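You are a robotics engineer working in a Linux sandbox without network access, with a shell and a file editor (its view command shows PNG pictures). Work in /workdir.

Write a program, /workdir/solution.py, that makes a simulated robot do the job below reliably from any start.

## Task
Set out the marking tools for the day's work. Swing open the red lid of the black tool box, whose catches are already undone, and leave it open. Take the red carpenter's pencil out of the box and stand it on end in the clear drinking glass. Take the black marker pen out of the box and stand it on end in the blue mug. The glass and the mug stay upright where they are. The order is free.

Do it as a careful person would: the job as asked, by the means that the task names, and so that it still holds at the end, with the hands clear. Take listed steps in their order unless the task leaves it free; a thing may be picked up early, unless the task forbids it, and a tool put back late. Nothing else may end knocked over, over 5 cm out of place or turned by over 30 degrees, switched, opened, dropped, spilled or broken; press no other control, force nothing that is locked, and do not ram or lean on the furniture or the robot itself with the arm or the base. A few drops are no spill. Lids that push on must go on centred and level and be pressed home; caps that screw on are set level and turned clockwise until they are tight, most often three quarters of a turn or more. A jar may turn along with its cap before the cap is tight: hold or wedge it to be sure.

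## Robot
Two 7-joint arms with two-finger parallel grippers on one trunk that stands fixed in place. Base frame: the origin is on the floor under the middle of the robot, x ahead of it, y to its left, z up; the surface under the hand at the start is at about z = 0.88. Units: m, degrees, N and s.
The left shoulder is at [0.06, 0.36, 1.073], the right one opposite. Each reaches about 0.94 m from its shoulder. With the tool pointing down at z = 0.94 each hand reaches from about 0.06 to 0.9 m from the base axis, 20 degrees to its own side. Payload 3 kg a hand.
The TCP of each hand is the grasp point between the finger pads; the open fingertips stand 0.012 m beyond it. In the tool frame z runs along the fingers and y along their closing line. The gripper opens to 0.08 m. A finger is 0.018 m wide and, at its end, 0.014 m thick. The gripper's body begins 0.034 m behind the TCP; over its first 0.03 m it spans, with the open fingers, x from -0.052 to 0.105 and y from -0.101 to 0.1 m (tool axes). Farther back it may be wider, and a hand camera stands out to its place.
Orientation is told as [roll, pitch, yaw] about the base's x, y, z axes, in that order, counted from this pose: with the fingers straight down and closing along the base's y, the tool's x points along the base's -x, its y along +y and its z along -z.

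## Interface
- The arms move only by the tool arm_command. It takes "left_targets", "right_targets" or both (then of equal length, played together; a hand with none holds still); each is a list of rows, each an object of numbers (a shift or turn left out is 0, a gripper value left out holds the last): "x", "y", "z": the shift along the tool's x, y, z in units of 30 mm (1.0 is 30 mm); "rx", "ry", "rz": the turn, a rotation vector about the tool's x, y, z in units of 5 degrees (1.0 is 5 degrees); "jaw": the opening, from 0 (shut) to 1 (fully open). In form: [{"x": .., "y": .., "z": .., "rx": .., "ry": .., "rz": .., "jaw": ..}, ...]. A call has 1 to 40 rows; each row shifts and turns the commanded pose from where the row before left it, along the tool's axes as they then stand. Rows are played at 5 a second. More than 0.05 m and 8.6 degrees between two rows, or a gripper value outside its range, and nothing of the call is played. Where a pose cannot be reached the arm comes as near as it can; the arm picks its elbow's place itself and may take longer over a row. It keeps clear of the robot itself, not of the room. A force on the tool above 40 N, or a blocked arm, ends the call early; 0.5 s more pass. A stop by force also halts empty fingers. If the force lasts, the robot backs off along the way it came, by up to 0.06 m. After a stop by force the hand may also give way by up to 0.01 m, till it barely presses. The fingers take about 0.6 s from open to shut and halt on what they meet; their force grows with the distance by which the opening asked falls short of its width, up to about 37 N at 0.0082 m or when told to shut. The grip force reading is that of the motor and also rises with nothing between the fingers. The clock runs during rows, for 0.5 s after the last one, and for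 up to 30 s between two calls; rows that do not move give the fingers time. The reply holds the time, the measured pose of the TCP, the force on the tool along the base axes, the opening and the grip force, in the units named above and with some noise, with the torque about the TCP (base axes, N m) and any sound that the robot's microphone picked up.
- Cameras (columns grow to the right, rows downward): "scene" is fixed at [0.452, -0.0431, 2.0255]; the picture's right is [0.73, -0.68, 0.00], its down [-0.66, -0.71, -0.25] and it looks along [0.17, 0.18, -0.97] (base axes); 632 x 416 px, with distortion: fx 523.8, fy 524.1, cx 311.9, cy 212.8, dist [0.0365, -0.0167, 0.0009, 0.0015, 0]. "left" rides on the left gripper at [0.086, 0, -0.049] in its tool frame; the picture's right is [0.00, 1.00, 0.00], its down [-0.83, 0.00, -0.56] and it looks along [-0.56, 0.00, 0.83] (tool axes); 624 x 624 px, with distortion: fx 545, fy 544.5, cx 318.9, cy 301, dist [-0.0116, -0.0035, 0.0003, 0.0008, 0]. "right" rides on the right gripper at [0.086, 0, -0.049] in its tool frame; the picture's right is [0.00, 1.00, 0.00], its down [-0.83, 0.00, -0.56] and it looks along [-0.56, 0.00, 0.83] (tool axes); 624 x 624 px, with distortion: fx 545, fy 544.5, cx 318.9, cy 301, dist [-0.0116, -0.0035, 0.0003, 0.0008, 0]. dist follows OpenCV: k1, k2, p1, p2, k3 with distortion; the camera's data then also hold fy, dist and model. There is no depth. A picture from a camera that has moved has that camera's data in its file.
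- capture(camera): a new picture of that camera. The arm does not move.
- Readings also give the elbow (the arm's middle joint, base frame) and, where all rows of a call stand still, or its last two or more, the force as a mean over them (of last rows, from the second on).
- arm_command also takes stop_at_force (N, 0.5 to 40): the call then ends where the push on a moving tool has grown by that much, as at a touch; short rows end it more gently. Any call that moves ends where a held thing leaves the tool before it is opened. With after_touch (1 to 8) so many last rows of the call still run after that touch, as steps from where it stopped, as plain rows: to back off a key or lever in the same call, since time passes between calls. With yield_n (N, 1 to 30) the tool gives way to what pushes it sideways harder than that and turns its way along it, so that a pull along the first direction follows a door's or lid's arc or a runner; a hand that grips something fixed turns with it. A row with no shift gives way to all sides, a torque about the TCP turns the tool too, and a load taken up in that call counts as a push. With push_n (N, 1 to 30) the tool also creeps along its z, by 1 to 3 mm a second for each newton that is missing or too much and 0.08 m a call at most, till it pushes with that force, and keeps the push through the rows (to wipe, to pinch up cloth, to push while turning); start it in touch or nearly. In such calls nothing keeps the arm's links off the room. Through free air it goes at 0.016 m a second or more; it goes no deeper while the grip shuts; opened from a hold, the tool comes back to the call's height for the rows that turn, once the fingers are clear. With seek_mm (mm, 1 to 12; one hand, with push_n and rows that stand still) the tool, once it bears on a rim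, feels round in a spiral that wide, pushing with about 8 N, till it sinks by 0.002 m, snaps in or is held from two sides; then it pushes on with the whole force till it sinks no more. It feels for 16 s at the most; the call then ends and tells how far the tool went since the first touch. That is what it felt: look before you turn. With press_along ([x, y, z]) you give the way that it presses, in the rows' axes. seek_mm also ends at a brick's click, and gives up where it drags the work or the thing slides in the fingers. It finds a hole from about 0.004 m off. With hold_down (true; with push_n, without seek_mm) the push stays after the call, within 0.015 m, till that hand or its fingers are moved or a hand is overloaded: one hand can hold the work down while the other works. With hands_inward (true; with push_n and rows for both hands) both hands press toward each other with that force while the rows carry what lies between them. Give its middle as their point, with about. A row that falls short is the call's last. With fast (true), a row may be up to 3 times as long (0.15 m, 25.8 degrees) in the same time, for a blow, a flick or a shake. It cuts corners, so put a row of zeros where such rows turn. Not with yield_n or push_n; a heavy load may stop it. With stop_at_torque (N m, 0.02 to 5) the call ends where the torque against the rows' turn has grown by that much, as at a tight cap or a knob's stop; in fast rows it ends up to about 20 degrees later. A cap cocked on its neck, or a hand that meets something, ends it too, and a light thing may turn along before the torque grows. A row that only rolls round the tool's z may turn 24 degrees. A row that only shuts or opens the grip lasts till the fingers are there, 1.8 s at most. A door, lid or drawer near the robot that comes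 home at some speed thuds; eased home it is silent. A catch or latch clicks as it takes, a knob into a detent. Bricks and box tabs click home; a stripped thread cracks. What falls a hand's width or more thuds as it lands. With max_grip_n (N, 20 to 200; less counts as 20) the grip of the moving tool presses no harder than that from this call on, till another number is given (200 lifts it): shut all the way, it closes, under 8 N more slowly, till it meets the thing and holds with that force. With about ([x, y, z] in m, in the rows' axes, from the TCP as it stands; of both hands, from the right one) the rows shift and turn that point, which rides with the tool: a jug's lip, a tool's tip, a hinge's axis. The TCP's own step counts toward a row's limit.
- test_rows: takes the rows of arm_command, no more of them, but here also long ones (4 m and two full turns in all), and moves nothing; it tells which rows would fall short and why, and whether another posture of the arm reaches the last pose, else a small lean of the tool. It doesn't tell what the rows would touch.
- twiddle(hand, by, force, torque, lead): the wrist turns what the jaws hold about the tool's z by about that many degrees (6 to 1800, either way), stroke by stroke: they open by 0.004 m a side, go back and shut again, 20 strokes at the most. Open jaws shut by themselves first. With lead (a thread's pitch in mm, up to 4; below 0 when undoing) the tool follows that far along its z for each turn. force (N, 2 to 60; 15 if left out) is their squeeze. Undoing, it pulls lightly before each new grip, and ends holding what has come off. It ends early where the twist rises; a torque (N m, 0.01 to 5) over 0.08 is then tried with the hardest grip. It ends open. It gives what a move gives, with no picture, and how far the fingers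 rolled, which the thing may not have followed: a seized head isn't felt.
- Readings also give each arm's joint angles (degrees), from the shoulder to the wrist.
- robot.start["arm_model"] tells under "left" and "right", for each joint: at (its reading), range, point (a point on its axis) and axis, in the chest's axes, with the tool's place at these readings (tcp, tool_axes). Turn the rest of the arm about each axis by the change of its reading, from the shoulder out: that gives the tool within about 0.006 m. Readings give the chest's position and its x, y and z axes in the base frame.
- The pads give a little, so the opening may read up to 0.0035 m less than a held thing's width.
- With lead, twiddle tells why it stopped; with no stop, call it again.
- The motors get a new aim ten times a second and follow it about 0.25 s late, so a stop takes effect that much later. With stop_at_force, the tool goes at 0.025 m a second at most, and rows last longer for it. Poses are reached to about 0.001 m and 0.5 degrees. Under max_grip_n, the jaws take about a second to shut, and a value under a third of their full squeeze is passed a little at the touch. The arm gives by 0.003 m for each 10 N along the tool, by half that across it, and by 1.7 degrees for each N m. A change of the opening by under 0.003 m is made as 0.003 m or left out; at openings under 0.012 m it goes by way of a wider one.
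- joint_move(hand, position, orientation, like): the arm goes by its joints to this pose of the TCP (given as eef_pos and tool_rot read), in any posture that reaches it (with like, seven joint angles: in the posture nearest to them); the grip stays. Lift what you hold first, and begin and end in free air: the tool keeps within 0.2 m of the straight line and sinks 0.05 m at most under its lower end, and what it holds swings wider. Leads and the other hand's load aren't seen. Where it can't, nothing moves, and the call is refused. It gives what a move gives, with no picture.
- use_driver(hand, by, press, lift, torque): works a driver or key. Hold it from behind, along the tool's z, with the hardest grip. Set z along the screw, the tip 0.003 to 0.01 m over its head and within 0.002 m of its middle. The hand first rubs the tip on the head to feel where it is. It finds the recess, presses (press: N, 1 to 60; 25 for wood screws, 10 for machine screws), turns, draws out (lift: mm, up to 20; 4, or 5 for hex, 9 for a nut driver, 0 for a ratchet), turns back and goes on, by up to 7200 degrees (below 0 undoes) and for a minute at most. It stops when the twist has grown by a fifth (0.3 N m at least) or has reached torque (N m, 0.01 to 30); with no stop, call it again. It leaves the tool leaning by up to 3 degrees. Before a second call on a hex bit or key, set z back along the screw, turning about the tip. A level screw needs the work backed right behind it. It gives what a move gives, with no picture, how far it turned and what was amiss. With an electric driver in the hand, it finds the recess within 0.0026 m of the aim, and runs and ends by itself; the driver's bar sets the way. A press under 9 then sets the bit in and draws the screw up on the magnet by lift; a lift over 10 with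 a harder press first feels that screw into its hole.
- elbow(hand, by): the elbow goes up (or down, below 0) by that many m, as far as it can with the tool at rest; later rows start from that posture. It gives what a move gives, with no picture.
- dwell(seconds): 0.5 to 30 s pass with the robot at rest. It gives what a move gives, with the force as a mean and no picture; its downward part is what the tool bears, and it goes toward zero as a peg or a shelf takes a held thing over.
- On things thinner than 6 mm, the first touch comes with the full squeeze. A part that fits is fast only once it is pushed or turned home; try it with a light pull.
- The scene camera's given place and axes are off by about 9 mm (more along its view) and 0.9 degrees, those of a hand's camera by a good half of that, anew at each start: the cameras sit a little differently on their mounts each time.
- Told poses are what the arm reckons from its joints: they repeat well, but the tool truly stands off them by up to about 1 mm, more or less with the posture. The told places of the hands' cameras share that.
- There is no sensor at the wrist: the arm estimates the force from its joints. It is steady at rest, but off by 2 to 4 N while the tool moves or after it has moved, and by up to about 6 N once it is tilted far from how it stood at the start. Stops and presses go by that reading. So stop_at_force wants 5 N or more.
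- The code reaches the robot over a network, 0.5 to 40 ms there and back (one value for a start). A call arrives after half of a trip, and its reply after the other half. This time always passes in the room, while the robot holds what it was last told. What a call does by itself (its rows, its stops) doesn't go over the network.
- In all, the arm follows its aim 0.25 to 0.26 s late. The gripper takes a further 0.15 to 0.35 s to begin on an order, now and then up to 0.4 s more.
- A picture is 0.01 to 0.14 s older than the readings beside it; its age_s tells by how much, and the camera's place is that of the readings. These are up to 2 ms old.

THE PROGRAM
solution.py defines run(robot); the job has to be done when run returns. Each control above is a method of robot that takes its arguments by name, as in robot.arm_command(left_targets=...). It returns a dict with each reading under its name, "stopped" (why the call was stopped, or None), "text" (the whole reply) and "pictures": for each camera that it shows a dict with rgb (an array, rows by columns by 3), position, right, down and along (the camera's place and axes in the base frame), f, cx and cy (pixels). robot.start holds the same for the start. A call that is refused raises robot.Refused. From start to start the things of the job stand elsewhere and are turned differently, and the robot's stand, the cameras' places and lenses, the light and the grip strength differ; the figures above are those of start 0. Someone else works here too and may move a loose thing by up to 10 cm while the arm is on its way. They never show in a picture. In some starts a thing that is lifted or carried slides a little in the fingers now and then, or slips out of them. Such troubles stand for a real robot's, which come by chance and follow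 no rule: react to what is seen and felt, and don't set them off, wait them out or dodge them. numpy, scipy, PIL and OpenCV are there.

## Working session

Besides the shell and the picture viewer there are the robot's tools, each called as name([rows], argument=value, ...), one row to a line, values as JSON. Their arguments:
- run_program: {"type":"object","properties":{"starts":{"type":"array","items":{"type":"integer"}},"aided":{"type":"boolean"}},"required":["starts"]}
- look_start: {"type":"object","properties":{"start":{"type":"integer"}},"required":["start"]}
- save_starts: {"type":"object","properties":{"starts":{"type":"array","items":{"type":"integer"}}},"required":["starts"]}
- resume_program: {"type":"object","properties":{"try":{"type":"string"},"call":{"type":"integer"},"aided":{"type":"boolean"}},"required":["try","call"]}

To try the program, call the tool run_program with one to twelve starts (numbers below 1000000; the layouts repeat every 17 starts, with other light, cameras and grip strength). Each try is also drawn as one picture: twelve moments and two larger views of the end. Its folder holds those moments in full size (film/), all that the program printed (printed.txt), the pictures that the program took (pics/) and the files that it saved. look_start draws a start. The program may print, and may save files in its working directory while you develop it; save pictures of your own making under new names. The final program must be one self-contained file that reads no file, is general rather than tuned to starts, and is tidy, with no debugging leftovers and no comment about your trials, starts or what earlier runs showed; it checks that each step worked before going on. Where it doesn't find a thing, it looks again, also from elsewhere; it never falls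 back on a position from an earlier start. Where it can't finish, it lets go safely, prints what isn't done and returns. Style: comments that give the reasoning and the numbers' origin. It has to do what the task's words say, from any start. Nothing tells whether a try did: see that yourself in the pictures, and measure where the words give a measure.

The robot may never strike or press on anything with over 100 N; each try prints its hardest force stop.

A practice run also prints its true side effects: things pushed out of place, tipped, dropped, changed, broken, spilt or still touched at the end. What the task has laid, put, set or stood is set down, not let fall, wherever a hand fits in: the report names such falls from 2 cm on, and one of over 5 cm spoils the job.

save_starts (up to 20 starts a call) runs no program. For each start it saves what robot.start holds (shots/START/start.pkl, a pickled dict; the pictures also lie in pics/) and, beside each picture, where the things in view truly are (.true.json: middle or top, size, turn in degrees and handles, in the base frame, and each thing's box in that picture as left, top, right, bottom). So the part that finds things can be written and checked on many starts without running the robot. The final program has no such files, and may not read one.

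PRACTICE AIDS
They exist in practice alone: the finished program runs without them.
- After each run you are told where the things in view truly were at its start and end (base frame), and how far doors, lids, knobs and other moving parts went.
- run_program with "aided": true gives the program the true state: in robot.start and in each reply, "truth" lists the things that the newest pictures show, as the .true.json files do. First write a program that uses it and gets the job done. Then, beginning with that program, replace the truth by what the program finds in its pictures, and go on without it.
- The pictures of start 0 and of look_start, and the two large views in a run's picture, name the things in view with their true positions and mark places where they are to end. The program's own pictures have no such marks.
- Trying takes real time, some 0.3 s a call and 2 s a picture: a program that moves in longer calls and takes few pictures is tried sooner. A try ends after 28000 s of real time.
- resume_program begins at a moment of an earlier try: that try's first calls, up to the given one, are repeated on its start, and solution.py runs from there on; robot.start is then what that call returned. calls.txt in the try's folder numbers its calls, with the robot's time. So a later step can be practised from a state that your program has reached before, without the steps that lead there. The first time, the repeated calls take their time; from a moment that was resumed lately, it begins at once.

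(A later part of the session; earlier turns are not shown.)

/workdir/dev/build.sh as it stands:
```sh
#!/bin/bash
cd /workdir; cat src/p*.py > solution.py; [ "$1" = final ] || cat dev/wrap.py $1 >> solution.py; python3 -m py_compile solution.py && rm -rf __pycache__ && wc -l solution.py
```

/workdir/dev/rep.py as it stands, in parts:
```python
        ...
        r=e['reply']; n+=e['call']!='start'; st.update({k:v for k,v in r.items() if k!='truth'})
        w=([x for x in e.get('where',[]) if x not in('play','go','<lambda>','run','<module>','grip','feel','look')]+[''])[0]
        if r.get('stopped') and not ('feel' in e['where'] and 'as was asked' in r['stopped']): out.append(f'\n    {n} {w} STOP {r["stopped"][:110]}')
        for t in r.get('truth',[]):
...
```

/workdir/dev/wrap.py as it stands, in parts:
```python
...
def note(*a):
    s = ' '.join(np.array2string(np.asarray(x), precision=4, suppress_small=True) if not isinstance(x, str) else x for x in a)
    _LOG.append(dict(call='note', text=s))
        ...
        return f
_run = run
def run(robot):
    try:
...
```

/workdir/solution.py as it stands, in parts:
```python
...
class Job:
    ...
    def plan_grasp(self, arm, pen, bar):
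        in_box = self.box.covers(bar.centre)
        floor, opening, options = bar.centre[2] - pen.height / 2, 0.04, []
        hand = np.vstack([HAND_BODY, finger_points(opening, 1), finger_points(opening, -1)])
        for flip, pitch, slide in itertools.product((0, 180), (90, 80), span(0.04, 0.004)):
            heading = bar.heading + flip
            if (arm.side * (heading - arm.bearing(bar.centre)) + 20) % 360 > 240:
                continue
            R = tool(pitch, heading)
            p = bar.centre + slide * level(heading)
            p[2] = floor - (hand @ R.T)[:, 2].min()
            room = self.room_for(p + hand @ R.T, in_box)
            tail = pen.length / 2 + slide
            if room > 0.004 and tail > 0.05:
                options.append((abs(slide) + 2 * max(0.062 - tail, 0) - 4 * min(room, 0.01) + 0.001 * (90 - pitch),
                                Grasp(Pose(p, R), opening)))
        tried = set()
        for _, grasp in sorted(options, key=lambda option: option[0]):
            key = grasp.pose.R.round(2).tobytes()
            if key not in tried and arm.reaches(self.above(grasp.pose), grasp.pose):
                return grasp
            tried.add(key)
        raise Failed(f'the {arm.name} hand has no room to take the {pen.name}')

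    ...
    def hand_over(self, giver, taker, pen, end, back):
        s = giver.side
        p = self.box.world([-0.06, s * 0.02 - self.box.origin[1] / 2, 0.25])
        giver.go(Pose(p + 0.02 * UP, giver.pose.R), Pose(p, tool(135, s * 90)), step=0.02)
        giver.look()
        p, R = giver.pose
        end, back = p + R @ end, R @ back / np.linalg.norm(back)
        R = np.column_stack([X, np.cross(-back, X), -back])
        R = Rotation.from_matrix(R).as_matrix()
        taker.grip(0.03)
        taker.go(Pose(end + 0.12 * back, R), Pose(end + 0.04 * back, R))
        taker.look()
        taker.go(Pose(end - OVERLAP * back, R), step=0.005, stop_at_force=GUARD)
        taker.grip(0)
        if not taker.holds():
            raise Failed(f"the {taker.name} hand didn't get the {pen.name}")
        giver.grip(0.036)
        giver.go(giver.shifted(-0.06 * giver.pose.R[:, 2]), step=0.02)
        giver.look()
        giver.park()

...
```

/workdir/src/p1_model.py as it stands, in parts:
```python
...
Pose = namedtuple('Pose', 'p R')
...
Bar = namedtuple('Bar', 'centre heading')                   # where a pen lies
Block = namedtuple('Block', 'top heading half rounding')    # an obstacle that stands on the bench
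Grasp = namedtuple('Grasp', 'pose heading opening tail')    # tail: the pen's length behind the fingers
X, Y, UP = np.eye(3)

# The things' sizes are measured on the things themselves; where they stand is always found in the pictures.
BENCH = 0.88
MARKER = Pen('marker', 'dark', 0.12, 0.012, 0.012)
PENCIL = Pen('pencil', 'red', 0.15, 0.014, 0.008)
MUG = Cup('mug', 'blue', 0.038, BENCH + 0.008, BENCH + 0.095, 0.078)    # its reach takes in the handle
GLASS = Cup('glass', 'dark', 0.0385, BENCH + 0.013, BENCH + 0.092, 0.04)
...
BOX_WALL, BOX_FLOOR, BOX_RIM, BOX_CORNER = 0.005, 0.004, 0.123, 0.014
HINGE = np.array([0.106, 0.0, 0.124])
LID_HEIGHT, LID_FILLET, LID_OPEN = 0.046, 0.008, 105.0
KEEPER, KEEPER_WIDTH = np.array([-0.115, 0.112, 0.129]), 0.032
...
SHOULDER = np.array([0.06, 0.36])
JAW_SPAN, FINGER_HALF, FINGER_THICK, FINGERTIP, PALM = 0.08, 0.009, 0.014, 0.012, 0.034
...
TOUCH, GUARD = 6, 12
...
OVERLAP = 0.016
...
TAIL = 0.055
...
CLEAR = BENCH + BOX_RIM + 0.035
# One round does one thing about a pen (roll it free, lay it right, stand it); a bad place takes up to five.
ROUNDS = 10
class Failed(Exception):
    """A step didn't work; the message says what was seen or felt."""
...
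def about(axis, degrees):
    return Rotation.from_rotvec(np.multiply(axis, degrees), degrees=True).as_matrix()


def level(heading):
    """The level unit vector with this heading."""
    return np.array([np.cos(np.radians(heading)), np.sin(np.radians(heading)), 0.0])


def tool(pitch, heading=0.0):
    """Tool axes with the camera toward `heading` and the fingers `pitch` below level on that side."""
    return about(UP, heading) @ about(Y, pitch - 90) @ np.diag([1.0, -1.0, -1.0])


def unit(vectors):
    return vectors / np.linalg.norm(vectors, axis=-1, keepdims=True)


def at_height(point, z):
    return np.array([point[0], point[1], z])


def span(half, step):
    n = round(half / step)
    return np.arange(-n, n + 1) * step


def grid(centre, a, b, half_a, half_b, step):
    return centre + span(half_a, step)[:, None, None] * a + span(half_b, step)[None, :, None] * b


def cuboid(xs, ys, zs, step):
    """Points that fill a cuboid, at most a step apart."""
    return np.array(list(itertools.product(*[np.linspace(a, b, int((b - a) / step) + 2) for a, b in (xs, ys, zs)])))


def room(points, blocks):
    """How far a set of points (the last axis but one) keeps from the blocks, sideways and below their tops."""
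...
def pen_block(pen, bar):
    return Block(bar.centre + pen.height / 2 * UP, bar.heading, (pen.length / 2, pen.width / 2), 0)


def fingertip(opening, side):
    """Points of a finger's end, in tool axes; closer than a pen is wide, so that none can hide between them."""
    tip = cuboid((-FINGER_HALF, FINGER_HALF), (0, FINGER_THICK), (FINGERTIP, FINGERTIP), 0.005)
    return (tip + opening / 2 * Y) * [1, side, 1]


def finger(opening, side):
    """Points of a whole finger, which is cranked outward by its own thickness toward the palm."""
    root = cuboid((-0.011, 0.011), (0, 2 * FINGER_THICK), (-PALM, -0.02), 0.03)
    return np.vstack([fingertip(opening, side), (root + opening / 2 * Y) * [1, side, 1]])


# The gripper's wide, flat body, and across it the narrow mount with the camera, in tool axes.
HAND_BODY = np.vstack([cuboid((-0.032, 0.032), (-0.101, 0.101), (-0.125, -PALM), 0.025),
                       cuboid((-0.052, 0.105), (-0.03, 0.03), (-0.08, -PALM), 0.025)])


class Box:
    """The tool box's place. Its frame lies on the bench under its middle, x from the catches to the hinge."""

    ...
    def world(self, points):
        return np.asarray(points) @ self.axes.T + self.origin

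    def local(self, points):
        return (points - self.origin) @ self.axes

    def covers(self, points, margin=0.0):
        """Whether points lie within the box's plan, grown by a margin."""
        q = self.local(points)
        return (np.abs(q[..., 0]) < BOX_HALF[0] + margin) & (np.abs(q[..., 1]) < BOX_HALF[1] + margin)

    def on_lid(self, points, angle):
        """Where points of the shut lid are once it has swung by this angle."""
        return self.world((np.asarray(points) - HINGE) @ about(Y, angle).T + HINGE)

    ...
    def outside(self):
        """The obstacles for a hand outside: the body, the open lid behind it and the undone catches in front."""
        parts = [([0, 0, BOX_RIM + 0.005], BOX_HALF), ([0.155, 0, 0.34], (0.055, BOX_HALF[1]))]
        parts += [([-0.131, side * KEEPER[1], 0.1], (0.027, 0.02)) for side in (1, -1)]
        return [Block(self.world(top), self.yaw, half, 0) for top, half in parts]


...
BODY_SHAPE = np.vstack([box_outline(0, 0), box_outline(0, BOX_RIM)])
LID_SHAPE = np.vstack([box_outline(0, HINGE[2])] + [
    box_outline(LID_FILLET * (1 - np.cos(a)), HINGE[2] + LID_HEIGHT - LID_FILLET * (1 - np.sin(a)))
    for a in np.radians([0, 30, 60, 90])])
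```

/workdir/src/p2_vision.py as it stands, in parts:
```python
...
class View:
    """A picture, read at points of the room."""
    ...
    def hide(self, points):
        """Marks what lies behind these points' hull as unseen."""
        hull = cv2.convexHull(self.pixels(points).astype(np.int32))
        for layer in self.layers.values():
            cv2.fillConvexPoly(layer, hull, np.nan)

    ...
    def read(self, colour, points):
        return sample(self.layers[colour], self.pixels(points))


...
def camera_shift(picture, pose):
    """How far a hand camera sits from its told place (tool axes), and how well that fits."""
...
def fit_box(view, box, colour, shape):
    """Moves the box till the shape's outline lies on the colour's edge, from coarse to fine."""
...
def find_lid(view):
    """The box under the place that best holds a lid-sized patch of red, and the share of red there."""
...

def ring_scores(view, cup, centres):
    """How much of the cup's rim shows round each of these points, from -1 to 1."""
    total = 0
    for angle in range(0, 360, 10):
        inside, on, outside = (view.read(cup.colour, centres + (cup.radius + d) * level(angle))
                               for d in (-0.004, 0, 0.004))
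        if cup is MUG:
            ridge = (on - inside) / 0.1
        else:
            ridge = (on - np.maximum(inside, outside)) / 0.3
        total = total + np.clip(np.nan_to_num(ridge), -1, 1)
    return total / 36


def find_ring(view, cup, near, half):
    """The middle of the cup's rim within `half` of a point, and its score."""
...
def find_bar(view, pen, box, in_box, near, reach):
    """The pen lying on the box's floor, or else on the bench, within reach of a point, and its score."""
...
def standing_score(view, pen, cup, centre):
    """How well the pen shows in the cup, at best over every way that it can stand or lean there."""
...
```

```bash
cd /workdir; cat > src/p3_arm.py <<'E'
# ---------------------------------------------------------------- moving

class Arm:
    """One arm with its gripper and camera. `readings` is the newest reply, shared by both arms."""

    def __init__(self, robot, name, readings):
        self.robot, self.name, self.readings = robot, name, readings
        self.side = 1 if name == 'left' else -1
        self.camera_shift = np.zeros(3)
        self.opening = JAW_SPAN

    @property
    def pose(self):
        turn = Rotation.from_euler('xyz', self.readings[f'{self.name}_tool_rot'], degrees=True).as_matrix()
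        return Pose(np.array(self.readings[f'{self.name}_eef_pos']), turn @ tool(90, 180))

    @property
    def width(self):
        return self.readings[f'{self.name}_width']

    def shifted(self, way):
        return Pose(self.pose.p + way, self.pose.R)

    def from_shoulder(self, point):
        """The level distance and the heading from the shoulder to a point."""
        x, y = point[:2] - SHOULDER * [1, self.side]
        return np.hypot(x, y), np.degrees(np.arctan2(y, x))

    def lean_and_heading(self, R):
        """Tool axes as a lean from straight down (a rotation vector) and the camera's heading.

        The wrist can't turn all the way round: its gap lies where the camera points to the other arm's side.
        Headings are counted from there, so that a turn between two of them goes round the open way.
        """
        axis = np.cross(-UP, R[:, 2])
        lean = axis / (np.linalg.norm(axis) + 1e-12) * np.degrees(np.arccos(np.clip(-R[2, 2], -1, 1)))
        x = about(lean, -1) @ R[:, 0]
        heading = self.side * np.degrees(np.arctan2(x[1], x[0]))
        return np.append(lean, self.side * ((heading + 80) % 360 - 80))

    def rows(self, poses, step, turn=7):
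        """Rows that go straight through the poses, by at most `step` m and `turn` degrees (8.6 are allowed)."""
        rows, here = [], self.pose
        for start, goal in zip([here, *poses], poses):
            first = self.lean_and_heading(start.R)
            way, swing = goal.p - start.p, self.lean_and_heading(goal.R) - first
            count = int(max(np.linalg.norm(way) / step, (np.linalg.norm(swing[:3]) + abs(swing[3])) / turn)) + 1
            for share in np.arange(1, count + 1) / count:
                *lean, heading = first + share * swing
                there = Pose(start.p + share * way, about(lean, 1) @ tool(90, heading))
                shift = here.R.T @ (there.p - here.p) / 0.03    # rows count in units of 30 mm and 5 degrees
                twist = Rotation.from_matrix(here.R.T @ there.R).as_rotvec(degrees=True) / 5
                rows.append(dict(zip(('x', 'y', 'z', 'rx', 'ry', 'rz'), map(float, (*shift, *twist)))))
                here = there
        return rows

    def play(self, rows, **options):
        """Plays the rows, 40 to a call, and gives the reason if they were stopped."""
        for first in range(0, len(rows), 40):
            reply = self.robot.arm_command(**{f'{self.name}_targets': rows[first:first + 40]}, **options)
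            self.readings.update(reply)
            if reply['stopped']:
                return reply['stopped']
        return None

    def reaches(self, *poses):
        reply = self.robot.test_rows(**{f'{self.name}_targets': self.rows(poses, 0.1, 30)})
        return 'every row is in reach' in reply['text']

    def go(self, *poses, step=0.03, **options):
        """Goes through the poses in straight lines, and fails unless it arrives."""
        stopped = self.play(self.rows(poses, step), **options)
        if stopped:
            raise Failed(f'the {self.name} arm was {stopped}')
        off = Rotation.from_matrix(self.pose.R.T @ poses[-1].R).magnitude()
        if np.linalg.norm(self.pose.p - poses[-1].p) > 0.008 or np.degrees(off) > 4:
            raise Failed(f'the {self.name} arm fell short of its pose')

    def ease(self, *poses):
        """Goes slowly, for places where the hand might meet something."""
        self.go(*poses, step=0.01, stop_at_force=GUARD)

    def set_down(self, depth):
        """Sinks till it touches, then takes the load off again (1 mm is 3 N); tells whether it touched."""
        touched = self.play(self.rows([self.shifted(-depth * UP)], 0.002), stop_at_force=TOUCH)
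        self.go(self.shifted(0.001 * UP))
        return bool(touched)

    def travel(self, pose):
        """Goes to a high pose by the joints, into a posture with the elbow up and no joint near its end.

        Long straight moves would pass the shoulder's singular posture and could leave the upper arm wound up.
        """
        angles = Rotation.from_matrix(pose.R @ tool(90, 180).T).as_euler('xyz', degrees=True)
        wrist = self.side * self.lean_and_heading(pose.R)[3] - 170
        try:
            reply = self.robot.joint_move(hand=self.name, position=pose.p.tolist(), orientation=angles.tolist(),
                                          like=[0, 0, 0, 110, 0, 50, float(wrist)])
        except self.robot.Refused as refusal:
            raise Failed(f"the {self.name} arm can't get there: {refusal}") from None
        self.readings.update(reply)
        if reply['stopped']:
            raise Failed(f"the {self.name} arm was {reply['stopped']}")

    def lookout(self, out=SHOULDER[1]):
        """A high pose from which the camera looks down on the bench, this far out to the arm's side."""
        return Pose(np.array([0.53, self.side * out, BENCH + 0.45]), tool(50))

    def park(self):
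        """Rises as far as it can, up to where even a pen's foot clears the box, and goes to the lookout."""
        rise = CLEAR + PENCIL.length - self.pose.p[2]
        if rise > 0:
            self.play(self.rows([self.shifted(rise * UP)], 0.02))
        self.travel(self.lookout())

    def grip(self, opening, force=200):
        self.opening = opening
        self.play([{'jaw': opening / JAW_SPAN}], max_grip_n=force)

    def holds(self):
        """Whether the jaws are shut on something as thick as one pen: 8 to 14 mm, less up to 3.5 for the pads."""
        return self.opening == 0 and 0.004 < self.width < 0.016

    def look(self):
        picture = self.robot.capture(camera=self.name)['pictures'][self.name]
        p, R = self.pose
        view = View(picture, R @ self.camera_shift)
        for side in (1, -1):
            view.hide(p + finger(self.width, side) @ R.T)
        return view

    def calibrate(self):
        """Measures where the camera sits on the hand, against another background if the first won't do."""
        self.grip(0)
        for out in LOOKOUTS:
            self.travel(self.lookout(out))
            shift, score = camera_shift(self.robot.capture(camera=self.name)['pictures'][self.name], self.pose)
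            if score > 0.8:
                self.camera_shift = shift
                break
        self.park()


E
cat > src/p4_job.py <<'E'
# ---------------------------------------------------------------- planning

def grasp_options(pen, bar, fixed, others):
    """Ways to bring the fingers down round a lying pen, as (cost, Grasp), clear of the fixed blocks and other pens.

    Best is a grip square across the pen's middle. Where there is no room for that, closing the jaws does the
    rest: they turn a pen that lies askew, and draw in one that lies to the side. Where not even a finger fits
    beside the pen, it comes down on top of it, and closing rolls the pen out for the next round.
    """
    # (opening, how far the pen lies off the jaws' middle): beside a pen 4 mm will do, on top of it 2 mm.
    jaws = [(0.04, 0), (0.024, 0)] + [(opening, side * offset) for side in (1, -1) for opening, offset in (
        (0.04, 0.009), (0.06, 0.019), (0.08, 0.024), (0.08, 0.029), (0.08, 0.044), (0.08, 0.048), (0.08, 0.052))]
    slides, own, options = span(pen.length / 2 - 0.012, 0.004), [pen_block(pen, bar)], []
    # Pads 18 mm wide turn a pen without jamming up to about 60 degrees; a slight pitch adds reach.
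    for flip, skew, pitch in itertools.product((0, 180), span(60, 15), (90, 80)):
        heading = bar.heading + flip + skew
        R = tool(pitch, heading)
        floor = bar.centre[2] - pen.height / 2
        height = floor - (fingertip(0, 1) @ R.T)[:, 2].min()
        for opening, offset in jaws:
            on_top = abs(offset) > opening / 2
            if on_top and abs(skew) > 15:
                continue
            places = at_height(bar.centre, height) + slides[:, None] * level(bar.heading + flip) - offset * R[:, 1]

            def clearance(points, blocks):
                return room(places[:, None] + points @ R.T, blocks)

            fingers = np.vstack([finger(opening, 1), finger(opening, -1)])
            sweep = cuboid((-FINGER_HALF, FINGER_HALF), (-opening / 2, opening / 2), (FINGERTIP, FINGERTIP), 0.006)
            walls = clearance(np.vstack([HAND_BODY, fingers]), fixed)
            pens = clearance(sweep, others)
            if not on_top:
                pens = np.minimum(pens, clearance(fingers, own + others))
            tails = pen.length / 2 + slides
            # In the cost, 1 weighs as much as a round spent on laying the pen right.
            costs = (abs(skew) / 60 + abs(offset) / 0.05 + np.abs(slides) / 0.1 + (90 - pitch) / 100 + 3 * on_top
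                     + (tails < TAIL) + np.maximum(0.008 - walls, 0) / 0.01 + np.maximum(0.008 - pens, 0) / 0.005)
            for k in np.flatnonzero((walls > 0.001) & (pens > 0.002)):
                options.append((costs[k], Grasp(Pose(places[k], R), heading, opening, tails[k])))
    return sorted(options, key=lambda option: option[0])


def held_pen(pen, grasp):
    """The two ends of a pen that was taken by this grasp, rear end first, in tool axes."""
    sag = pen.height / 2 + (fingertip(0, 1) @ grasp.pose.R.T)[:, 2].min() - 0.001
    return (np.outer([-grasp.tail, pen.length - grasp.tail], level(grasp.heading)) + sag * UP) @ grasp.pose.R


# ---------------------------------------------------------------- the job

class Job:
    def __init__(self, robot):
        readings = dict(robot.start)
        self.robot = robot
        self.arms = {arm.side: arm for arm in (Arm(robot, name, readings) for name in ('left', 'right'))}
        self.box = None
        self.cups = {}      # the middle of each cup's rim, as last seen
        self.lying = {}     # the pens that lay under the hand at the last close look

    def get_ready(self):
        for arm in self.arms.values():
            arm.travel(arm.lookout())
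        for arm in self.arms.values():
            arm.calibrate()

    def park(self):
        for arm in self.arms.values():
            arm.park()

    def survey(self, first):
        """Views of the bench from one lookout after another, beginning on this side."""
        for out, side in itertools.product(LOOKOUTS, (first, -first)):
            arm = self.arms[side]
            arm.travel(arm.lookout(out))
            view = arm.look()
            arm.park()
            yield view

    def locate_cup(self, cup, first):
        for view in self.survey(first):
            centre, score = find_ring(view, cup, view.origin, 0.32)
            if score > 0.6:
                self.cups[cup] = centre
                return
        raise Failed(f'no upright {cup.name} is to be seen')

    # ---- the lid

    def locate_shut_box(self):
        scene = View(self.robot.capture(camera='scene')['pictures']['scene'])
        for view in itertools.chain([scene], self.survey(1)):
            box, share = find_lid(view)
            if share > 0.7:
                self.box, _ = fit_box(view, box, 'red', LID_SHAPE)
                return
        raise Failed('the shut lid is nowhere to be seen')

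    def fit_lid(self, arm):
        box, share = fit_box(arm.look(), self.box, 'red', LID_SHAPE)
        if share < 0.6:
            raise Failed("the lid isn't where it was seen before")
        return box

    def keeper_pose(self, arm, angle, off=0.0):
        """The hand that pinches the keeper by its sides, with the lid at this angle, or `off` in front of it.

        The pinch is parallel to the hinge, so the keeper turns between the pads and the hand can stay nearly
        level: steep enough at first to clear the catch, flat enough in the end to reach over the box.
        """
        R = self.box.axes @ tool(22 - 12 * angle / LID_OPEN)
        pad = R @ [-0.002, 0, 0.006]
        return Pose(self.box.on_lid(KEEPER * [1, arm.side, 1] - off * X, angle) - pad, R)

    def swing_lid(self):
        """Opens the lid and gives the arm that did it."""
        def merit(arm):
            """First that no cup stands in front of this arm's keeper, then that the keeper is near."""
            cups = [self.box.local(centre) - KEEPER * [1, arm.side, 1] for centre in self.cups.values()]
            return min([np.hypot(max(x, 0), y) for x, y, _ in cups] + [0.15]), arm.side * self.box.origin[1]

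        self.locate_shut_box()
        arm = max(self.arms.values(), key=merit)
        arm.grip(KEEPER_WIDTH + 0.02)
        arm.travel(Pose(self.box.world([-0.15, arm.side * 0.13, 0.3]), self.box.axes @ tool(45)))
        self.box = self.fit_lid(arm)
        arm.ease(self.keeper_pose(arm, 0, 0.04))
        # From here only the lid's front edge is in view, which tells how far it is and no more.
        ahead = self.box.local(self.fit_lid(arm).origin)[0]
        self.box = Box(*self.box.world(ahead * X)[:2], self.box.yaw)
        try:
            arm.ease(self.keeper_pose(arm, 0, 0.015), self.keeper_pose(arm, 0))
            arm.grip(0, force=20)   # the lightest grip, to let the keeper turn in it
            # The lid stays up by its own weight, so the swing ends just short of the stop.
            for angles in np.split(np.linspace(2.5, LID_OPEN - 1, 42), 3):
                if abs(arm.width - KEEPER_WIDTH) > 0.005:
                    raise Failed("the fingers don't hold the lid's keeper")
                arm.go(*[self.keeper_pose(arm, angle) for angle in angles])
        finally:
            arm.grip(KEEPER_WIDTH + 0.02)
            arm.go(arm.shifted(-0.07 * arm.pose.R[:, 2]))
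        return arm

    def look_into_box(self, arm):
        """A view from high enough to show the box's whole rim, from which its place is taken anew."""
        arm.travel(Pose(self.box.world([-0.085, 0, 0.41]), self.box.axes @ tool(50)))
        view = arm.look()
        fits = [fit_box(view, self.box, 'dark', BODY_SHAPE)]
        if fits[0][1] < 0.6:
            seeds = grid(self.box.place, X, Y, 0.09, 0.09, 0.03).reshape(-1, 3)
            fits += [fit_box(view, Box(*seed), 'dark', BODY_SHAPE) for seed in seeds]
        box, share = max(fits, key=lambda fit: fit[1])
        if share > 0.6:
            self.box = box
        return view

    def open_lid(self):
        """Leaves the lid open; tells whether it is seen to be."""
        if self.box is not None and shows_open_lid(self.look_into_box(self.arms[1]), self.box):
            return True
        self.park()
        return shows_open_lid(self.look_into_box(self.swing_lid()), self.box)

    # ---- picking up and laying down

    def sightings(self, pen, giver):
        """Places where the pen may lie: in the box, else wherever it shows from the lookouts."""
        view = self.look_into_box(giver)
        yield find_bar(view, pen, self.box, True, self.box.origin, 0.21)
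        giver.park()
        for view, in_box in ((view, in_box) for view in self.survey(-giver.side) for in_box in (False, True)):
            yield find_bar(view, pen, self.box, in_box, view.origin + 0.06 * X, 0.3)

    def look_at_pens(self, arm, near):
        """Looks straight down on a place (the camera is tilted by 34 degrees) and notes the pens there."""
        in_box = self.box.covers(near)
        if in_box:
            point, heading, height = self.box.world([0, self.box.local(near)[1], 0]), self.box.yaw, 0.2
        else:
            point, heading, height = near, arm.from_shoulder(near)[1], 0.35    # high above the other tools
        p, R = at_height(point, BENCH + height) - 0.05 * level(heading), tool(56, heading)
        arm.travel(Pose(at_height(p, BENCH + 0.35) - 0.04 * level(heading), R))
        arm.go(Pose(p, R))
        view = arm.look()
        fits = {pen: find_bar(view, pen, self.box, in_box, near, 0.13) for pen in (MARKER, PENCIL)}
        self.lying = {pen: bar for pen, (bar, score) in fits.items() if score > 0.55}

    def other_pens(self, pen):
        return [pen_block(other, bar) for other, bar in self.lying.items() if other is not pen]

    def way_down(self, arm, pose):
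        """The poses that bring the hand over a place, and those that bring it down to just above the pens there.

        Into the box it sinks a little nearer the middle and only then moves over, so that an error in the box's
        place can't land the gripper on the rim.
        """
        p, R = pose
        entry = p
        if self.box.covers(p):
            body = self.box.local(p + HAND_BODY @ R.T)
            middle = (body.min(0) + body.max(0)) / 2
            entry = p - self.box.axes @ np.clip(middle * [1, 1, 0], -0.01, 0.01)
        return ([Pose(at_height(point, CLEAR), R) for point in (arm.pose.p, entry)],
                [Pose(point + 0.018 * UP, R) for point in (entry, p)])

    def plan_grasp(self, arm, pen):
        bar = self.lying[pen]
        if self.box.covers(bar.centre):
            fixed = self.box.walls()
        else:
            fixed = self.box.outside() + [Block(centre + 0.01 * UP, 0, (0, 0), cup.reach)
                                          for cup, centre in self.cups.items()]
        tried = set()
        for _, grasp in grasp_options(pen, bar, fixed, self.other_pens(pen)):
            # The wrist's range, less a margin, counted from the direction in which the arm points.
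            within_wrist = (arm.side * (grasp.heading - arm.from_shoulder(bar.centre)[1]) + 20) % 360 < 260
            if within_wrist and grasp.pose.R.tobytes() not in tried:
                tried.add(grasp.pose.R.tobytes())
                over, down = self.way_down(arm, grasp.pose)
                if arm.reaches(*over, *down):
                    return grasp
        raise Failed(f'the {arm.name} hand has no room to take the {pen.name}')

    def approach(self, pen, giver):
        """Brings a hand over the pen; gives that arm and its grasp. The giver goes first unless it is far off."""
        for bar, score in self.sightings(pen, giver):
            if score < 0.35:    # a low bar, since the close look decides
                continue
            for arm in sorted(self.arms.values(), key=lambda a: a.from_shoulder(bar.centre)[0] > 0.85 or a is not giver):
                self.arms[-arm.side].park()
                try:
                    self.look_at_pens(arm, bar.centre)
                    if pen not in self.lying:
                        arm.park()
                        break
                    return arm, self.plan_grasp(arm, pen)
                except Failed as why:
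                    print(why)
                    arm.park()
        raise Failed(f'the {pen.name} is not to be seen in any place where a hand can take it')

    def pick(self, arm, pen, grasp):
        arm.grip(grasp.opening)
        over, down = self.way_down(arm, grasp.pose)
        arm.go(*over)
        arm.ease(*down)
        arm.set_down(0.025)
        arm.grip(0)
        if not arm.holds():
            arm.grip(max(arm.width + 0.01, 0.02))
        arm.go(Pose(at_height(arm.pose.p, CLEAR), grasp.pose.R), step=0.015)
        if not arm.holds():
            raise Failed(f"the fingers came up without the {pen.name}")

    def lay_down(self, arm, pen, grasp):
        """Lays a pen that is held across its length where the next grasp is easy: across the box, near its middle."""
        ends = held_pen(pen, grasp)
        load = np.linspace(*ends, 12)
        hand = np.vstack([HAND_BODY, finger(0.03, 1), finger(0.03, -1)])
        height = grasp.pose.p[2] - self.lying[pen].centre[2] + pen.height / 2 + BOX_FLOOR
        options = []
        for flip, (x, y, _) in itertools.product((0, 180), grid(np.zeros(3), X, Y, 0.05, 0.06, 0.005).reshape(-1, 3)):
            R = about(UP, self.box.yaw + flip - grasp.heading) @ grasp.pose.R
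            p = self.box.world([x, y, height])
            walls = room(p + np.vstack([hand, load]) @ R.T, self.box.walls())
            pens = room(p + load @ R.T, self.other_pens(pen))
            options.append((abs(y) + 0.01 * flip / 180 - 10 * min(walls, 0.015) - 3 * min(pens, 0.045), Pose(p, R)))
        _, (p, R) = min(options, key=lambda option: option[0])
        high = max(arm.pose.p[2], CLEAR)
        arm.go(Pose(at_height(arm.pose.p, high), R), Pose(at_height(p, CLEAR), R), step=0.02)
        arm.ease(Pose(p + 0.018 * UP, R))
        arm.set_down(0.025)
        arm.grip(0.03)
        arm.go(Pose(at_height(p, CLEAR), R), step=0.015)

    # ---- handing over and standing

    def hand_over(self, giver, taker, pen, grasp):
        """The giver tilts the pen's tail up toward the taker, over the box, which would catch it if it fell."""
        side = giver.side
        p = self.box.world([-0.06, side * 0.02 - self.box.origin[1] / 2, 0.25])
        giver.go(Pose(p + 0.02 * UP, giver.pose.R), Pose(p, tool(135, side * 90)), step=0.02)
        p, R = giver.pose
        end, front = p + held_pen(pen, grasp) @ R.T
        along = unit((front - end) * [0, 1, 1])
        R = np.column_stack([-X, np.cross(along, -X), along])   # camera toward the robot, as it is over the cups
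        taker.grip(0.03)
        try:
            taker.travel(Pose(end - 0.12 * along - side * 0.1 * Y, R))
            taker.go(Pose(end - 0.1 * along, R), Pose(end - 0.035 * along, R))
            taker.ease(Pose(end + OVERLAP * along, R))
            taker.grip(0)
            if not taker.holds():
                taker.grip(0.03)
                taker.go(taker.shifted(-0.08 * along))
                raise Failed(f"the {taker.name} hand didn't get the {pen.name}")
        except Failed:
            taker.park()
            raise
        giver.grip(0.036)
        giver.go(giver.shifted(-0.06 * giver.pose.R[:, 2]), step=0.02)
        giver.park()

    def poise(self, arm, pen, place, foot_z, heading=180):
        """The hand that holds the pen by its end with the foot at this height, aimed at a cup's middle.

        The camera is toward the robot, away from the tools at the back of the bench. The pen is upright unless
        the arm has to lean it to reach; up to 20 degrees it still passes the rim by 10 mm.
        """
        outward = level(arm.from_shoulder(place)[1])
        middle = at_height(place, BENCH + 0.05)
        for lean in (0, 10, 20):
            R = about(np.cross(outward, UP), lean) @ tool(90, heading)
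            pose = Pose(middle + R[:, 2] * ((foot_z - middle[2]) / R[2, 2] - pen.length + OVERLAP), R)
            if arm.reaches(pose):
                return pose
        raise Failed(f"the {arm.name} arm can't reach over that place")

    def release(self, arm):
        arm.grip(0.03)
        arm.go(arm.shifted(-0.05 * arm.pose.R[:, 2]), step=0.01)

    def stand(self, arm, pen, cup):
        """Lowers the pen into the cup, looking before each stage that the cup is still under it."""
        arm.go(self.poise(arm, pen, self.cups[cup], CLEAR), step=0.02)
        for foot_z in (cup.rim + 0.025, cup.floor + 0.025, None):
            centre, score = find_ring(arm.look(), cup, self.cups[cup], 0.03)
            if score < 0.4 or np.linalg.norm(centre - self.cups[cup]) > 0.018:
                raise Failed(f"the {cup.name} isn't where it was seen before")
            self.cups[cup] = centre
            if foot_z is not None:
                arm.ease(self.poise(arm, pen, centre, foot_z))
        if not arm.set_down(0.04):
            raise Failed(f"the {pen.name} didn't meet the {cup.name}'s floor")
        self.release(arm)

    def sees_standing(self, arm, pen, cup):
        """Looks into the cup, and again from the side, since a pen that leans toward the camera hardly shows."""
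        for heading in (180, arm.side * 110):
            arm.go(self.poise(arm, pen, self.cups[cup], CLEAR, heading))
            view = arm.look()
            centre, score = find_ring(view, cup, self.cups[cup], 0.03)
            if score > 0.5 and standing_score(view, pen, cup, centre) > 0.8:
                return True
        return False

    def set_out(self, pen, cup):
        """One round of getting the pen into its cup, from wherever it is now; tells whether it stands there."""
        self.locate_cup(cup, 1 if cup not in self.cups or self.cups[cup][1] > 0 else -1)
        taker = self.arms[1 if self.cups[cup][1] > self.box.origin[1] else -1]
        giver = self.arms[-taker.side]
        if not taker.holds():
            arm, grasp = self.approach(pen, giver)
            self.pick(arm, pen, grasp)
            try:
                if arm is giver and grasp.tail >= TAIL:
                    self.hand_over(giver, taker, pen, grasp)
            finally:
                if arm.holds():
                    self.lay_down(arm, pen, grasp)
            if not taker.holds():
                return False
        try:
            self.stand(taker, pen, cup)
        except Failed as why:
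            if taker.holds():
                raise
            print(why)      # the pen slipped out, maybe into the cup
        return self.sees_standing(taker, pen, cup)

    def put_back(self, pen):
        """Sets a pen that is still in a hand down in the box."""
        for arm in self.arms.values():
            if arm.holds():
                arm.go(self.poise(arm, pen, self.box.origin, CLEAR), step=0.02)
                arm.ease(self.poise(arm, pen, self.box.origin, BENCH + BOX_FLOOR + 0.025))
                arm.set_down(0.04)
                self.release(arm)
        return True

    def persist(self, rounds, step, *things):
        """Repeats a step till it tells of success, with both hands parked after each round."""
        for _ in range(rounds):
            done = False
            try:
                try:
                    done = step(*things)
                finally:
                    self.park()
            except (Failed, self.robot.Refused) as why:
                print(why)
            if done:
                return True
        return False


def run(robot):
    job = Job(robot)
    job.get_ready()
    for cup, side in ((GLASS, 1), (MUG, -1)):
        job.persist(1, job.locate_cup, cup, side)
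    undone = []
    is_open = job.persist(4, job.open_lid)
    for pen, cup in ((MARKER, MUG), (PENCIL, GLASS)):
        if not (is_open and job.persist(ROUNDS, job.set_out, pen, cup)):
            undone.append(f'the {pen.name} is not in the {cup.name}')
            job.persist(2, job.put_back, pen)
    if not (is_open and job.persist(2, job.open_lid)):
        undone.append('the lid is not open')
    print('Not done: ' + '; '.join(undone) if undone else 'The lid is open and both pens stand in their cups.')
E
python3 - <<'E'
s=open('/workdir/src/p2_vision.py').read()
s=s.replace('''def ring_scores(''','''def shows_open_lid(view, box):
    """Whether the lid's red shows where it stands when open, and not where it lies when shut."""
    sheet = grid(HINGE * UP, X, Y, 0.08, 0.17, 0.01)
    shut, swung = (np.nanmean(view.read('red', box.on_lid(sheet, angle))) for angle in (0, LID_OPEN))
    return shut < 0.25 and swung > 0.5


def ring_scores(''')
open('/workdir/src/p2_vision.py','w').write(s)
s=open('/workdir/src/p1_model.py').read()
s=s.replace('''# One round does''','''# How far out to its side an arm looks down on the bench; each view takes in 0.3 to either side.
LOOKOUTS = (0.36, 0.12, 0.58)
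# One round does''')
open('/workdir/src/p1_model.py','w').write(s)
s=open('/workdir/dev/wrap.py').read()
s=s.replace('''_run = run
''','''def _logged(name, show):
    f = globals()[name]
    def g(*a, **k):
        r = f(*a, **k); note(name, inspect.stack(0)[1].function, *show(a, r)); return r
    globals()[name] = g
_logged('find_bar', lambda a, r: (a[1].name, int(a[3]), r[0].centre, r[0].heading, round(r[1], 2)))
_logged('find_ring', lambda a, r: (a[1].name, r[0], round(r[1], 2)))
_logged('fit_box', lambda a, r: (a[2], r[0].place, round(r[1], 2)))
_logged('standing_score', lambda a, r: (round(r, 2),))
_logged('shows_open_lid', lambda a, r: (str(r),))
_plan = Job.plan_grasp
def _plan2(self, arm, pen):
    g = _plan(self, arm, pen); b = self.lying[pen]
    note('grasp', arm.name, 'tcp', self.box.local(g.pose.p), 'head', g.heading, 'skew', g.heading - b.heading, 'pitch', round(np.degrees(np.arcsin(-g.pose.R[2, 2]))), 'open', g.opening, 'off', (b.centre - g.pose.p) @ g.pose.R[:, 1], 'tail', g.tail)
    return g
Job.plan_grasp = _plan2
_print = print
def print(*a): note('PRINT', *map(str, a)); _print(*a)
_run = run
''')
open('/workdir/dev/wrap.py','w').write(s)
E
dev/build.sh; cd dev; cat > t13.py <<'E'
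from lib import *
box=Box(.73,.05,0)
def show(pen,xy,h,others=()):
    bar=Bar(box.world([*xy,.004+pen.height/2]),h); t=time.time()
    o=grasp_options(pen,bar,box.walls() if box.covers(bar.centre) else box.outside(),[pen_block(p,Bar(box.world([*c,.004+p.height/2]),hh)) for p,c,hh in others])
    print(pen.name,xy,h,len(o),f'{time.time()-t:.1f}s')
    seen=set()
    for c,g in o:
        k=g.pose.R.tobytes()
        if k in seen: continue
        seen.add(k)
        print('   ',f'{c:.2f}',box.local(g.pose.p)*1e3,'head',g.heading,'pitch',round(np.degrees(np.arcsin(-g.pose.R[2,2]))),'open',g.opening,'off',round((bar.centre-g.pose.p)@g.pose.R[:,1]*1e3),'tail',round(g.tail*1e3), held_pen(pen,g).ravel()*1e3)
        if len(seen)==3: break
P=[(PENCIL,(-.005,-.05),0)]
show(MARKER,(-.01,.05),0,P); show(PENCIL,(-.005,-.05),0); show(MARKER,(.024,.112),0,P); show(MARKER,(0,.14),0,P); show(MARKER,(-.024,-.026),0,P); show(MARKER,(-.024,-.033),0,P); show(MARKER,(.02,.05),85,P); show(PENCIL,(-.1,.33),60)
E
python3 t13.py
```

```text
985 solution.py
marker (-0.01, 0.05) 0 964 1.3s
    0.04 [-14.  50.  16.] head 0 pitch 90 open 0.04 off 0 tail 56 [-56.   0.   7.  64.   0.   7.]
    0.10 [-10.   50.   17.4] head 0 pitch 80 open 0.04 off 0 tail 60 [-60.5   0.   -2.2  57.6   0.   18.7]
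    0.39 [-14.   50.   17.4] head -15 pitch 80 open 0.04 off -1 tail 56 [-56.6   0.   -1.5  61.6  -0.   19.4]
pencil (-0.005, -0.05) 0 816 1.5s
    0.12 [-17. -50.  16.] head 0 pitch 90 open 0.04 off 0 tail 63 [-63.   0.   9.  87.   0.   9.]
    0.14 [ -9.  -50.   17.4] head 0 pitch 80 open 0.04 off 0 tail 71 [-71.7   0.   -2.1  76.    0.   23.9]
    0.22 [  7.  -50.   17.4] head 180 pitch 80 open 0.04 off 0 tail 63 [-63.8   0.   -0.7  83.9   0.   25.3]
marker (0.024, 0.112) 0 317 1.6s
    0.68 [24. 88. 16.] head 180 pitch 90 open 0.08 off 24 tail 60 [-60.   0.   7.  60.   0.   7.]
    0.78 [24.  88.  17.4] head 180 pitch 80 open 0.08 off 24 tail 60 [-60.5   0.   -2.2  57.6   0.   18.7]
    1.49 [17.8 88.8 17.4] head 165 pitch 80 open 0.08 off 24 tail 60 [-60.5   0.   -2.2  57.6  -0.   18.7]
marker (0, 0.14) 0 86 1.2s
    4.43 [-4.  88.  17.4] head 0 pitch 80 open 0.08 off -52 tail 56 [-56.6   0.   -1.5  61.6   0.   19.4]
    4.43 [ 4.  88.  17.4] head 180 pitch 80 open 0.08 off 52 tail 56 [-56.6   0.   -1.5  61.6   0.   19.4]
    5.36 [-12.  88.  16.] head 0 pitch 90 open 0.08 off -52 tail 48 [-48.   0.   7.  72.   0.   7.]
marker (-0.024, -0.026) 0 212 1.4s
    3.88 [-24.  18.  16.] head 0 pitch 90 open 0.08 off 44 tail 60 [-60.   0.   7.  60.   0.   7.]
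    3.98 [-24.   18.   17.4] head 0 pitch 80 open 0.08 off 44 tail 60 [-60.5   0.   -2.2  57.6   0.   18.7]
    4.17 [-31.4  16.5  16. ] head 15 pitch 90 open 0.08 off 43 tail 64 [-64.  -0.   7.  56.   0.   7.]
marker (-0.024, -0.033) 0 212 1.3s
    3.88 [-24.  11.  16.] head 0 pitch 90 open 0.08 off 44 tail 60 [-60.   0.   7.  60.   0.   7.]
    3.98 [-24.   11.   17.4] head 0 pitch 80 open 0.08 off 44 tail 60 [-60.5   0.   -2.2  57.6   0.   18.7]
    4.17 [-31.4   9.5  16. ] head 15 pitch 90 open 0.08 off 43 tail 64 [-64.  -0.   7.  56.   0.   7.]
marker (0.02, 0.05) 85 2 1.4s
    3.37 [10.4 78.2 16. ] head 145 pitch 90 open 0.08 off -18 tail 108 [-108.   -0.    7.   12.   -0.    7.]
    3.52 [ 5.7 23.9 17.4] head 205 pitch 80 open 0.08 off 18 tail 108 [-107.8    0.   -10.5   10.4   -0.    10.3]
pencil (-0.1, 0.33) 60 4515 1.6s
    0.00 [-100.  330.   16.] head 60 pitch 90 open 0.04 off 0 tail 75 [-75.   0.   9.  75.  -0.   9.]
    0.00 [-100.  330.   16.] head 240 pitch 90 open 0.04 off 0 tail 75 [-75.  -0.   9.  75.   0.   9.]
    0.10 [-100.   330.    17.4] head 60 pitch 80 open 0.04 off 0 tail 75 [-75.7   0.   -2.8  72.1  -0.   23.2]
```

```bash
cd /workdir; python3 - <<'E'
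s=open('src/p4_job.py').read()
a=s.index('def grasp_options'); b=s.index('def held_pen')
s=s[:a]+'''def jaw_options(pen, skew):
    """Ways to set the open jaws on a pen that lies askew to them by this angle: (opening, offset, cost, on top).

    The offset is how far the pen lies off the jaws' middle. Closing draws it in from there. A finger may also come
    down on top of it; then closing only rolls it out of a tight place, for the next round.
    """
    cos, sin = level(skew)[:2]
    for offset, play in itertools.product(span(0.052, 0.004), (0.012, 0.02, 0.03)):
        opening = min(2 * (abs(offset) + play), JAW_SPAN)
        # The nearer finger's inner and outer corners, measured across the pen from its axis.
        inner = (opening / 2 - abs(offset)) * cos - FINGER_HALF * abs(sin)
        outer = (opening / 2 + FINGER_THICK - abs(offset)) * cos + FINGER_HALF * abs(sin)
        gap, overlap = inner - pen.width / 2, min(-inner, outer)
        if gap > 0.002:
            yield opening, offset, abs(offset) / 0.05 + opening + max(0.012 - gap, 0) / 0.01, False
        elif overlap > 0.0015 and play == 0.012:
            yield opening, offset, 4.5 - min(overlap, 0.006) / 0.004, True


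def grasp_options(pen, bar, fixed, others):
    """The grasps on a lying pen that keep clear of the fixed blocks and the other pens, best first.

    Best is a grip square across the pen's middle, with room all round. In the cost, 1 weighs as much as a round
    spent on laying the pen right.
    """
    slides, options = span(pen.length / 2 - 0.012, 0.004), []
    tails = pen.length / 2 + slides
    # Pads 18 mm wide turn a pen straight without jamming from up to about 60 degrees. A slight pitch adds reach.
    for flip, skew, pitch in itertools.product((0, 180), span(60, 10), (90, 80)):
        heading = bar.heading + flip + skew
        R = tool(pitch, heading)
        on_axis = at_height(bar.centre, bar.centre[2] - pen.height / 2 + tip_depth(R))
        load = (np.linspace(0, pen.length, 8) - tails[:, None])[..., None] * level(heading) - tip_depth(R) * UP
        body_room = {}
        for opening, offset, cost, on_top in jaw_options(pen, skew):
            places = (on_axis + slides[:, None] * level(bar.heading + flip) - offset * R[:, 1])[:, None]
            if offset not in body_room:
                body_room[offset] = room(places + HAND_BODY @ R.T, fixed)
            if body_room[offset].max() < 0.001:
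                continue
            half = opening / 2 + FINGER_THICK * (not on_top)
            jaws = places + cuboid((-FINGER_HALF, FINGER_HALF), (-half, half), (FINGERTIP, FINGERTIP), 0.007) @ R.T
            walls = np.minimum(body_room[offset], room(jaws if on_top else np.hstack([jaws, places + load]), fixed))
            pens = room(jaws, others)
            costs = (cost + abs(skew) / 60 + np.abs(slides) / 0.1 + (90 - pitch) / 100 + (tails < TAIL)
                     + np.maximum(0.01 - walls, 0) / 0.01 + np.maximum(0.008 - pens, 0) / 0.005)
            for k in np.flatnonzero((walls > 0.001) & (pens > 0.002)):
                options.append((costs[k], Grasp(Pose(places[k, 0], R), heading, opening, tails[k])))
    return [grasp for _, grasp in sorted(options, key=lambda option: option[0])]


'''+s[b:]
s=s.replace("sag = pen.height / 2 + (fingertip(0, 1) @ grasp.pose.R.T)[:, 2].min() - 0.001","sag = pen.height / 2 - tip_depth(grasp.pose.R) - 0.001")
s=s.replace("for _, grasp in grasp_options","for grasp in grasp_options")
s=s.replace("height = grasp.pose.p[2] - self.lying[pen].centre[2] + pen.height / 2 + BOX_FLOOR\n","height = BOX_FLOOR + tip_depth(grasp.pose.R)\n")
open('src/p4_job.py','w').write(s)
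s=open('src/p1_model.py').read()
a=s.index('def fingertip'); b=s.index("# The gripper's wide")
s=s[:a]+'''def finger(opening, side):
    """The corners of a finger in tool axes. It is cranked outward by its own thickness toward the palm."""
    tip = cuboid((-FINGER_HALF, FINGER_HALF), (0, FINGER_THICK), (-0.008, FINGERTIP), 1)
    root = cuboid((-0.011, 0.011), (0, 2 * FINGER_THICK), (-PALM, -0.02), 1)
    return (np.vstack([tip, root]) + opening / 2 * Y) * [1, side, 1]


def tip_depth(R):
    """How far the fingers reach below the TCP."""
    return -(finger(0, 1) @ R.T)[:, 2].min()


'''+s[b:]
open('src/p1_model.py','w').write(s)
s=open('dev/t13.py').read()
s=s.replace("for c,g in o:","for g in o:").replace("f'{c:.2f}',","").replace(", held_pen(pen,g).ravel()*1e3","").replace("len(seen)==3","len(seen)==2")
s+="show(MARKER,(.04,.05),85,P); show(MARKER,(0.0,.1),60,P); show(PENCIL,(0.0,.1),40);show(MARKER,(0,.144),0,P)\n"
open('dev/t13.py','w').write(s)
E
dev/build.sh; cd dev; python3 t13.py
```

```text
995 solution.py
marker (-0.01, 0.05) 0 6684 3.3s
    [-10.   50.   17.4] head 0 pitch 80 open 0.04 off 0 tail 60
    [-14.  50.  16.] head 0 pitch 90 open 0.04 off 0 tail 56
pencil (-0.005, -0.05) 0 6217 4.1s
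    [-17. -50.  16.] head 0 pitch 90 open 0.04 off 0 tail 63
    [ -9.  -50.   17.4] head 0 pitch 80 open 0.04 off 0 tail 71
marker (0.024, 0.112) 0 1078 2.3s
    [24. 88. 16.] head 180 pitch 90 open 0.08 off 24 tail 60
    [24.  88.  17.4] head 180 pitch 80 open 0.08 off 24 tail 60
marker (0, 0.14) 0 120 2.1s
    [-4.  92.  17.4] head 0 pitch 80 open 0.08 off -48 tail 56
    [ 4.  92.  17.4] head 180 pitch 80 open 0.08 off 48 tail 56
marker (-0.024, -0.026) 0 465 3.4s
    [-24.  22.  16.] head 0 pitch 90 open 0.08 off 48 tail 60
    [-24.   22.   17.4] head 0 pitch 80 open 0.08 off 48 tail 60
marker (-0.024, -0.033) 0 460 3.7s
    [-24.  15.  16.] head 0 pitch 90 open 0.08 off 48 tail 60
    [-24.   15.   17.4] head 0 pitch 80 open 0.08 off 48 tail 60
marker (0.02, 0.05) 85 547 2.2s/workdir/dev/t13.py:12: RuntimeWarning: invalid value encountered in arcsin
  print('   ',box.local(g.pose.p)*1e3,'head',g.heading,'pitch',round(np.degrees(np.arcsin(-g.pose.R[2,2]))),'open',g.opening,'off',round((bar.centre-g.pose.p)@g.pose.R[:,1]*1e3),'tail',round(g.tail*1e3))
Traceback (most recent call last):
  File "/workdir/dev/t13.py", line 15, in <module>
    show(MARKER,(-.01,.05),0,P); show(PENCIL,(-.005,-.05),0); show(MARKER,(.024,.112),0,P); show(MARKER,(0,.14),0,P); show(MARKER,(-.024,-.026),0,P); show(MARKER,(-.024,-.033),0,P); show(MARKER,(.02,.05),85,P); show(PENCIL,(-.1,.33),60)
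                                                                                                                                                                                      ~~~~^^^^^^^^^^^^^^^^^^^^^^^
  File "/workdir/dev/t13.py", line 12, in show
    print('   ',box.local(g.pose.p)*1e3,'head',g.heading,'pitch',round(np.degrees(np.arcsin(-g.pose.R[2,2]))),'open',g.opening,'off',round((bar.centre-g.pose.p)@g.pose.R[:,1]*1e3),'tail',round(g.tail*1e3))
                                                                 ~~~~~^^^^^^^^^^^^^^^^^^^^^^^^^^^^^^^^^^^^^^^
ValueError: cannot convert float NaN to integer
```

```bash
cd /workdir; sed -i 's/np.arcsin(-g.pose.R\[2,2\])/np.arcsin(min(1,-g.pose.R[2,2]))/' dev/t13.py; sed -i 's/np.arcsin(-g.pose.R\[2, 2\])/np.arcsin(min(1, -g.pose.R[2, 2]))/' dev/wrap.py; sed -i "s/'grip','feel','look')/'grip','feel','look','ease','set_down','travel','release','park')/; s/('feel' in e\['where'\]/('set_down' in e['where']/" dev/rep.py; dev/build.sh; cd dev; python3 t13.py | tail -15
```

```text
995 solution.py
pencil (-0.1, 0.33) 60 49859 5.2s
    [-100.  330.   16.] head 60 pitch 90 open 0.04 off 0 tail 75
    [-100.  330.   16.] head 240 pitch 90 open 0.04 off 0 tail 75
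marker (0.04, 0.05) 85 186 1.9s
    [18.3 77.6 16. ] head 205 pitch 90 open 0.08 off -34 tail 76
    [ 9.8 88.6 16. ] head 215 pitch 90 open 0.08 off -49 tail 64
marker (0.0, 0.1) 60 1464 1.9s
    [  0. 100.  16.] head 230 pitch 90 open 0.04 off 0 tail 60
    [ 5.1 93.9 16. ] head 220 pitch 90 open 0.076 off 8 tail 60
pencil (0.0, 0.1) 40 2251 2.8s
    [ 5.1 93.9 16. ] head 220 pitch 90 open 0.056 off 8 tail 75
    [-6.1 94.9 16. ] head 40 pitch 90 open 0.04 off 0 tail 67
marker (0, 0.144) 0 38 1.8s
    [-4.  92.  17.4] head 0 pitch 80 open 0.08 off -52 tail 56
    [ 4.  92.  17.4] head 180 pitch 80 open 0.08 off 52 tail 56
```

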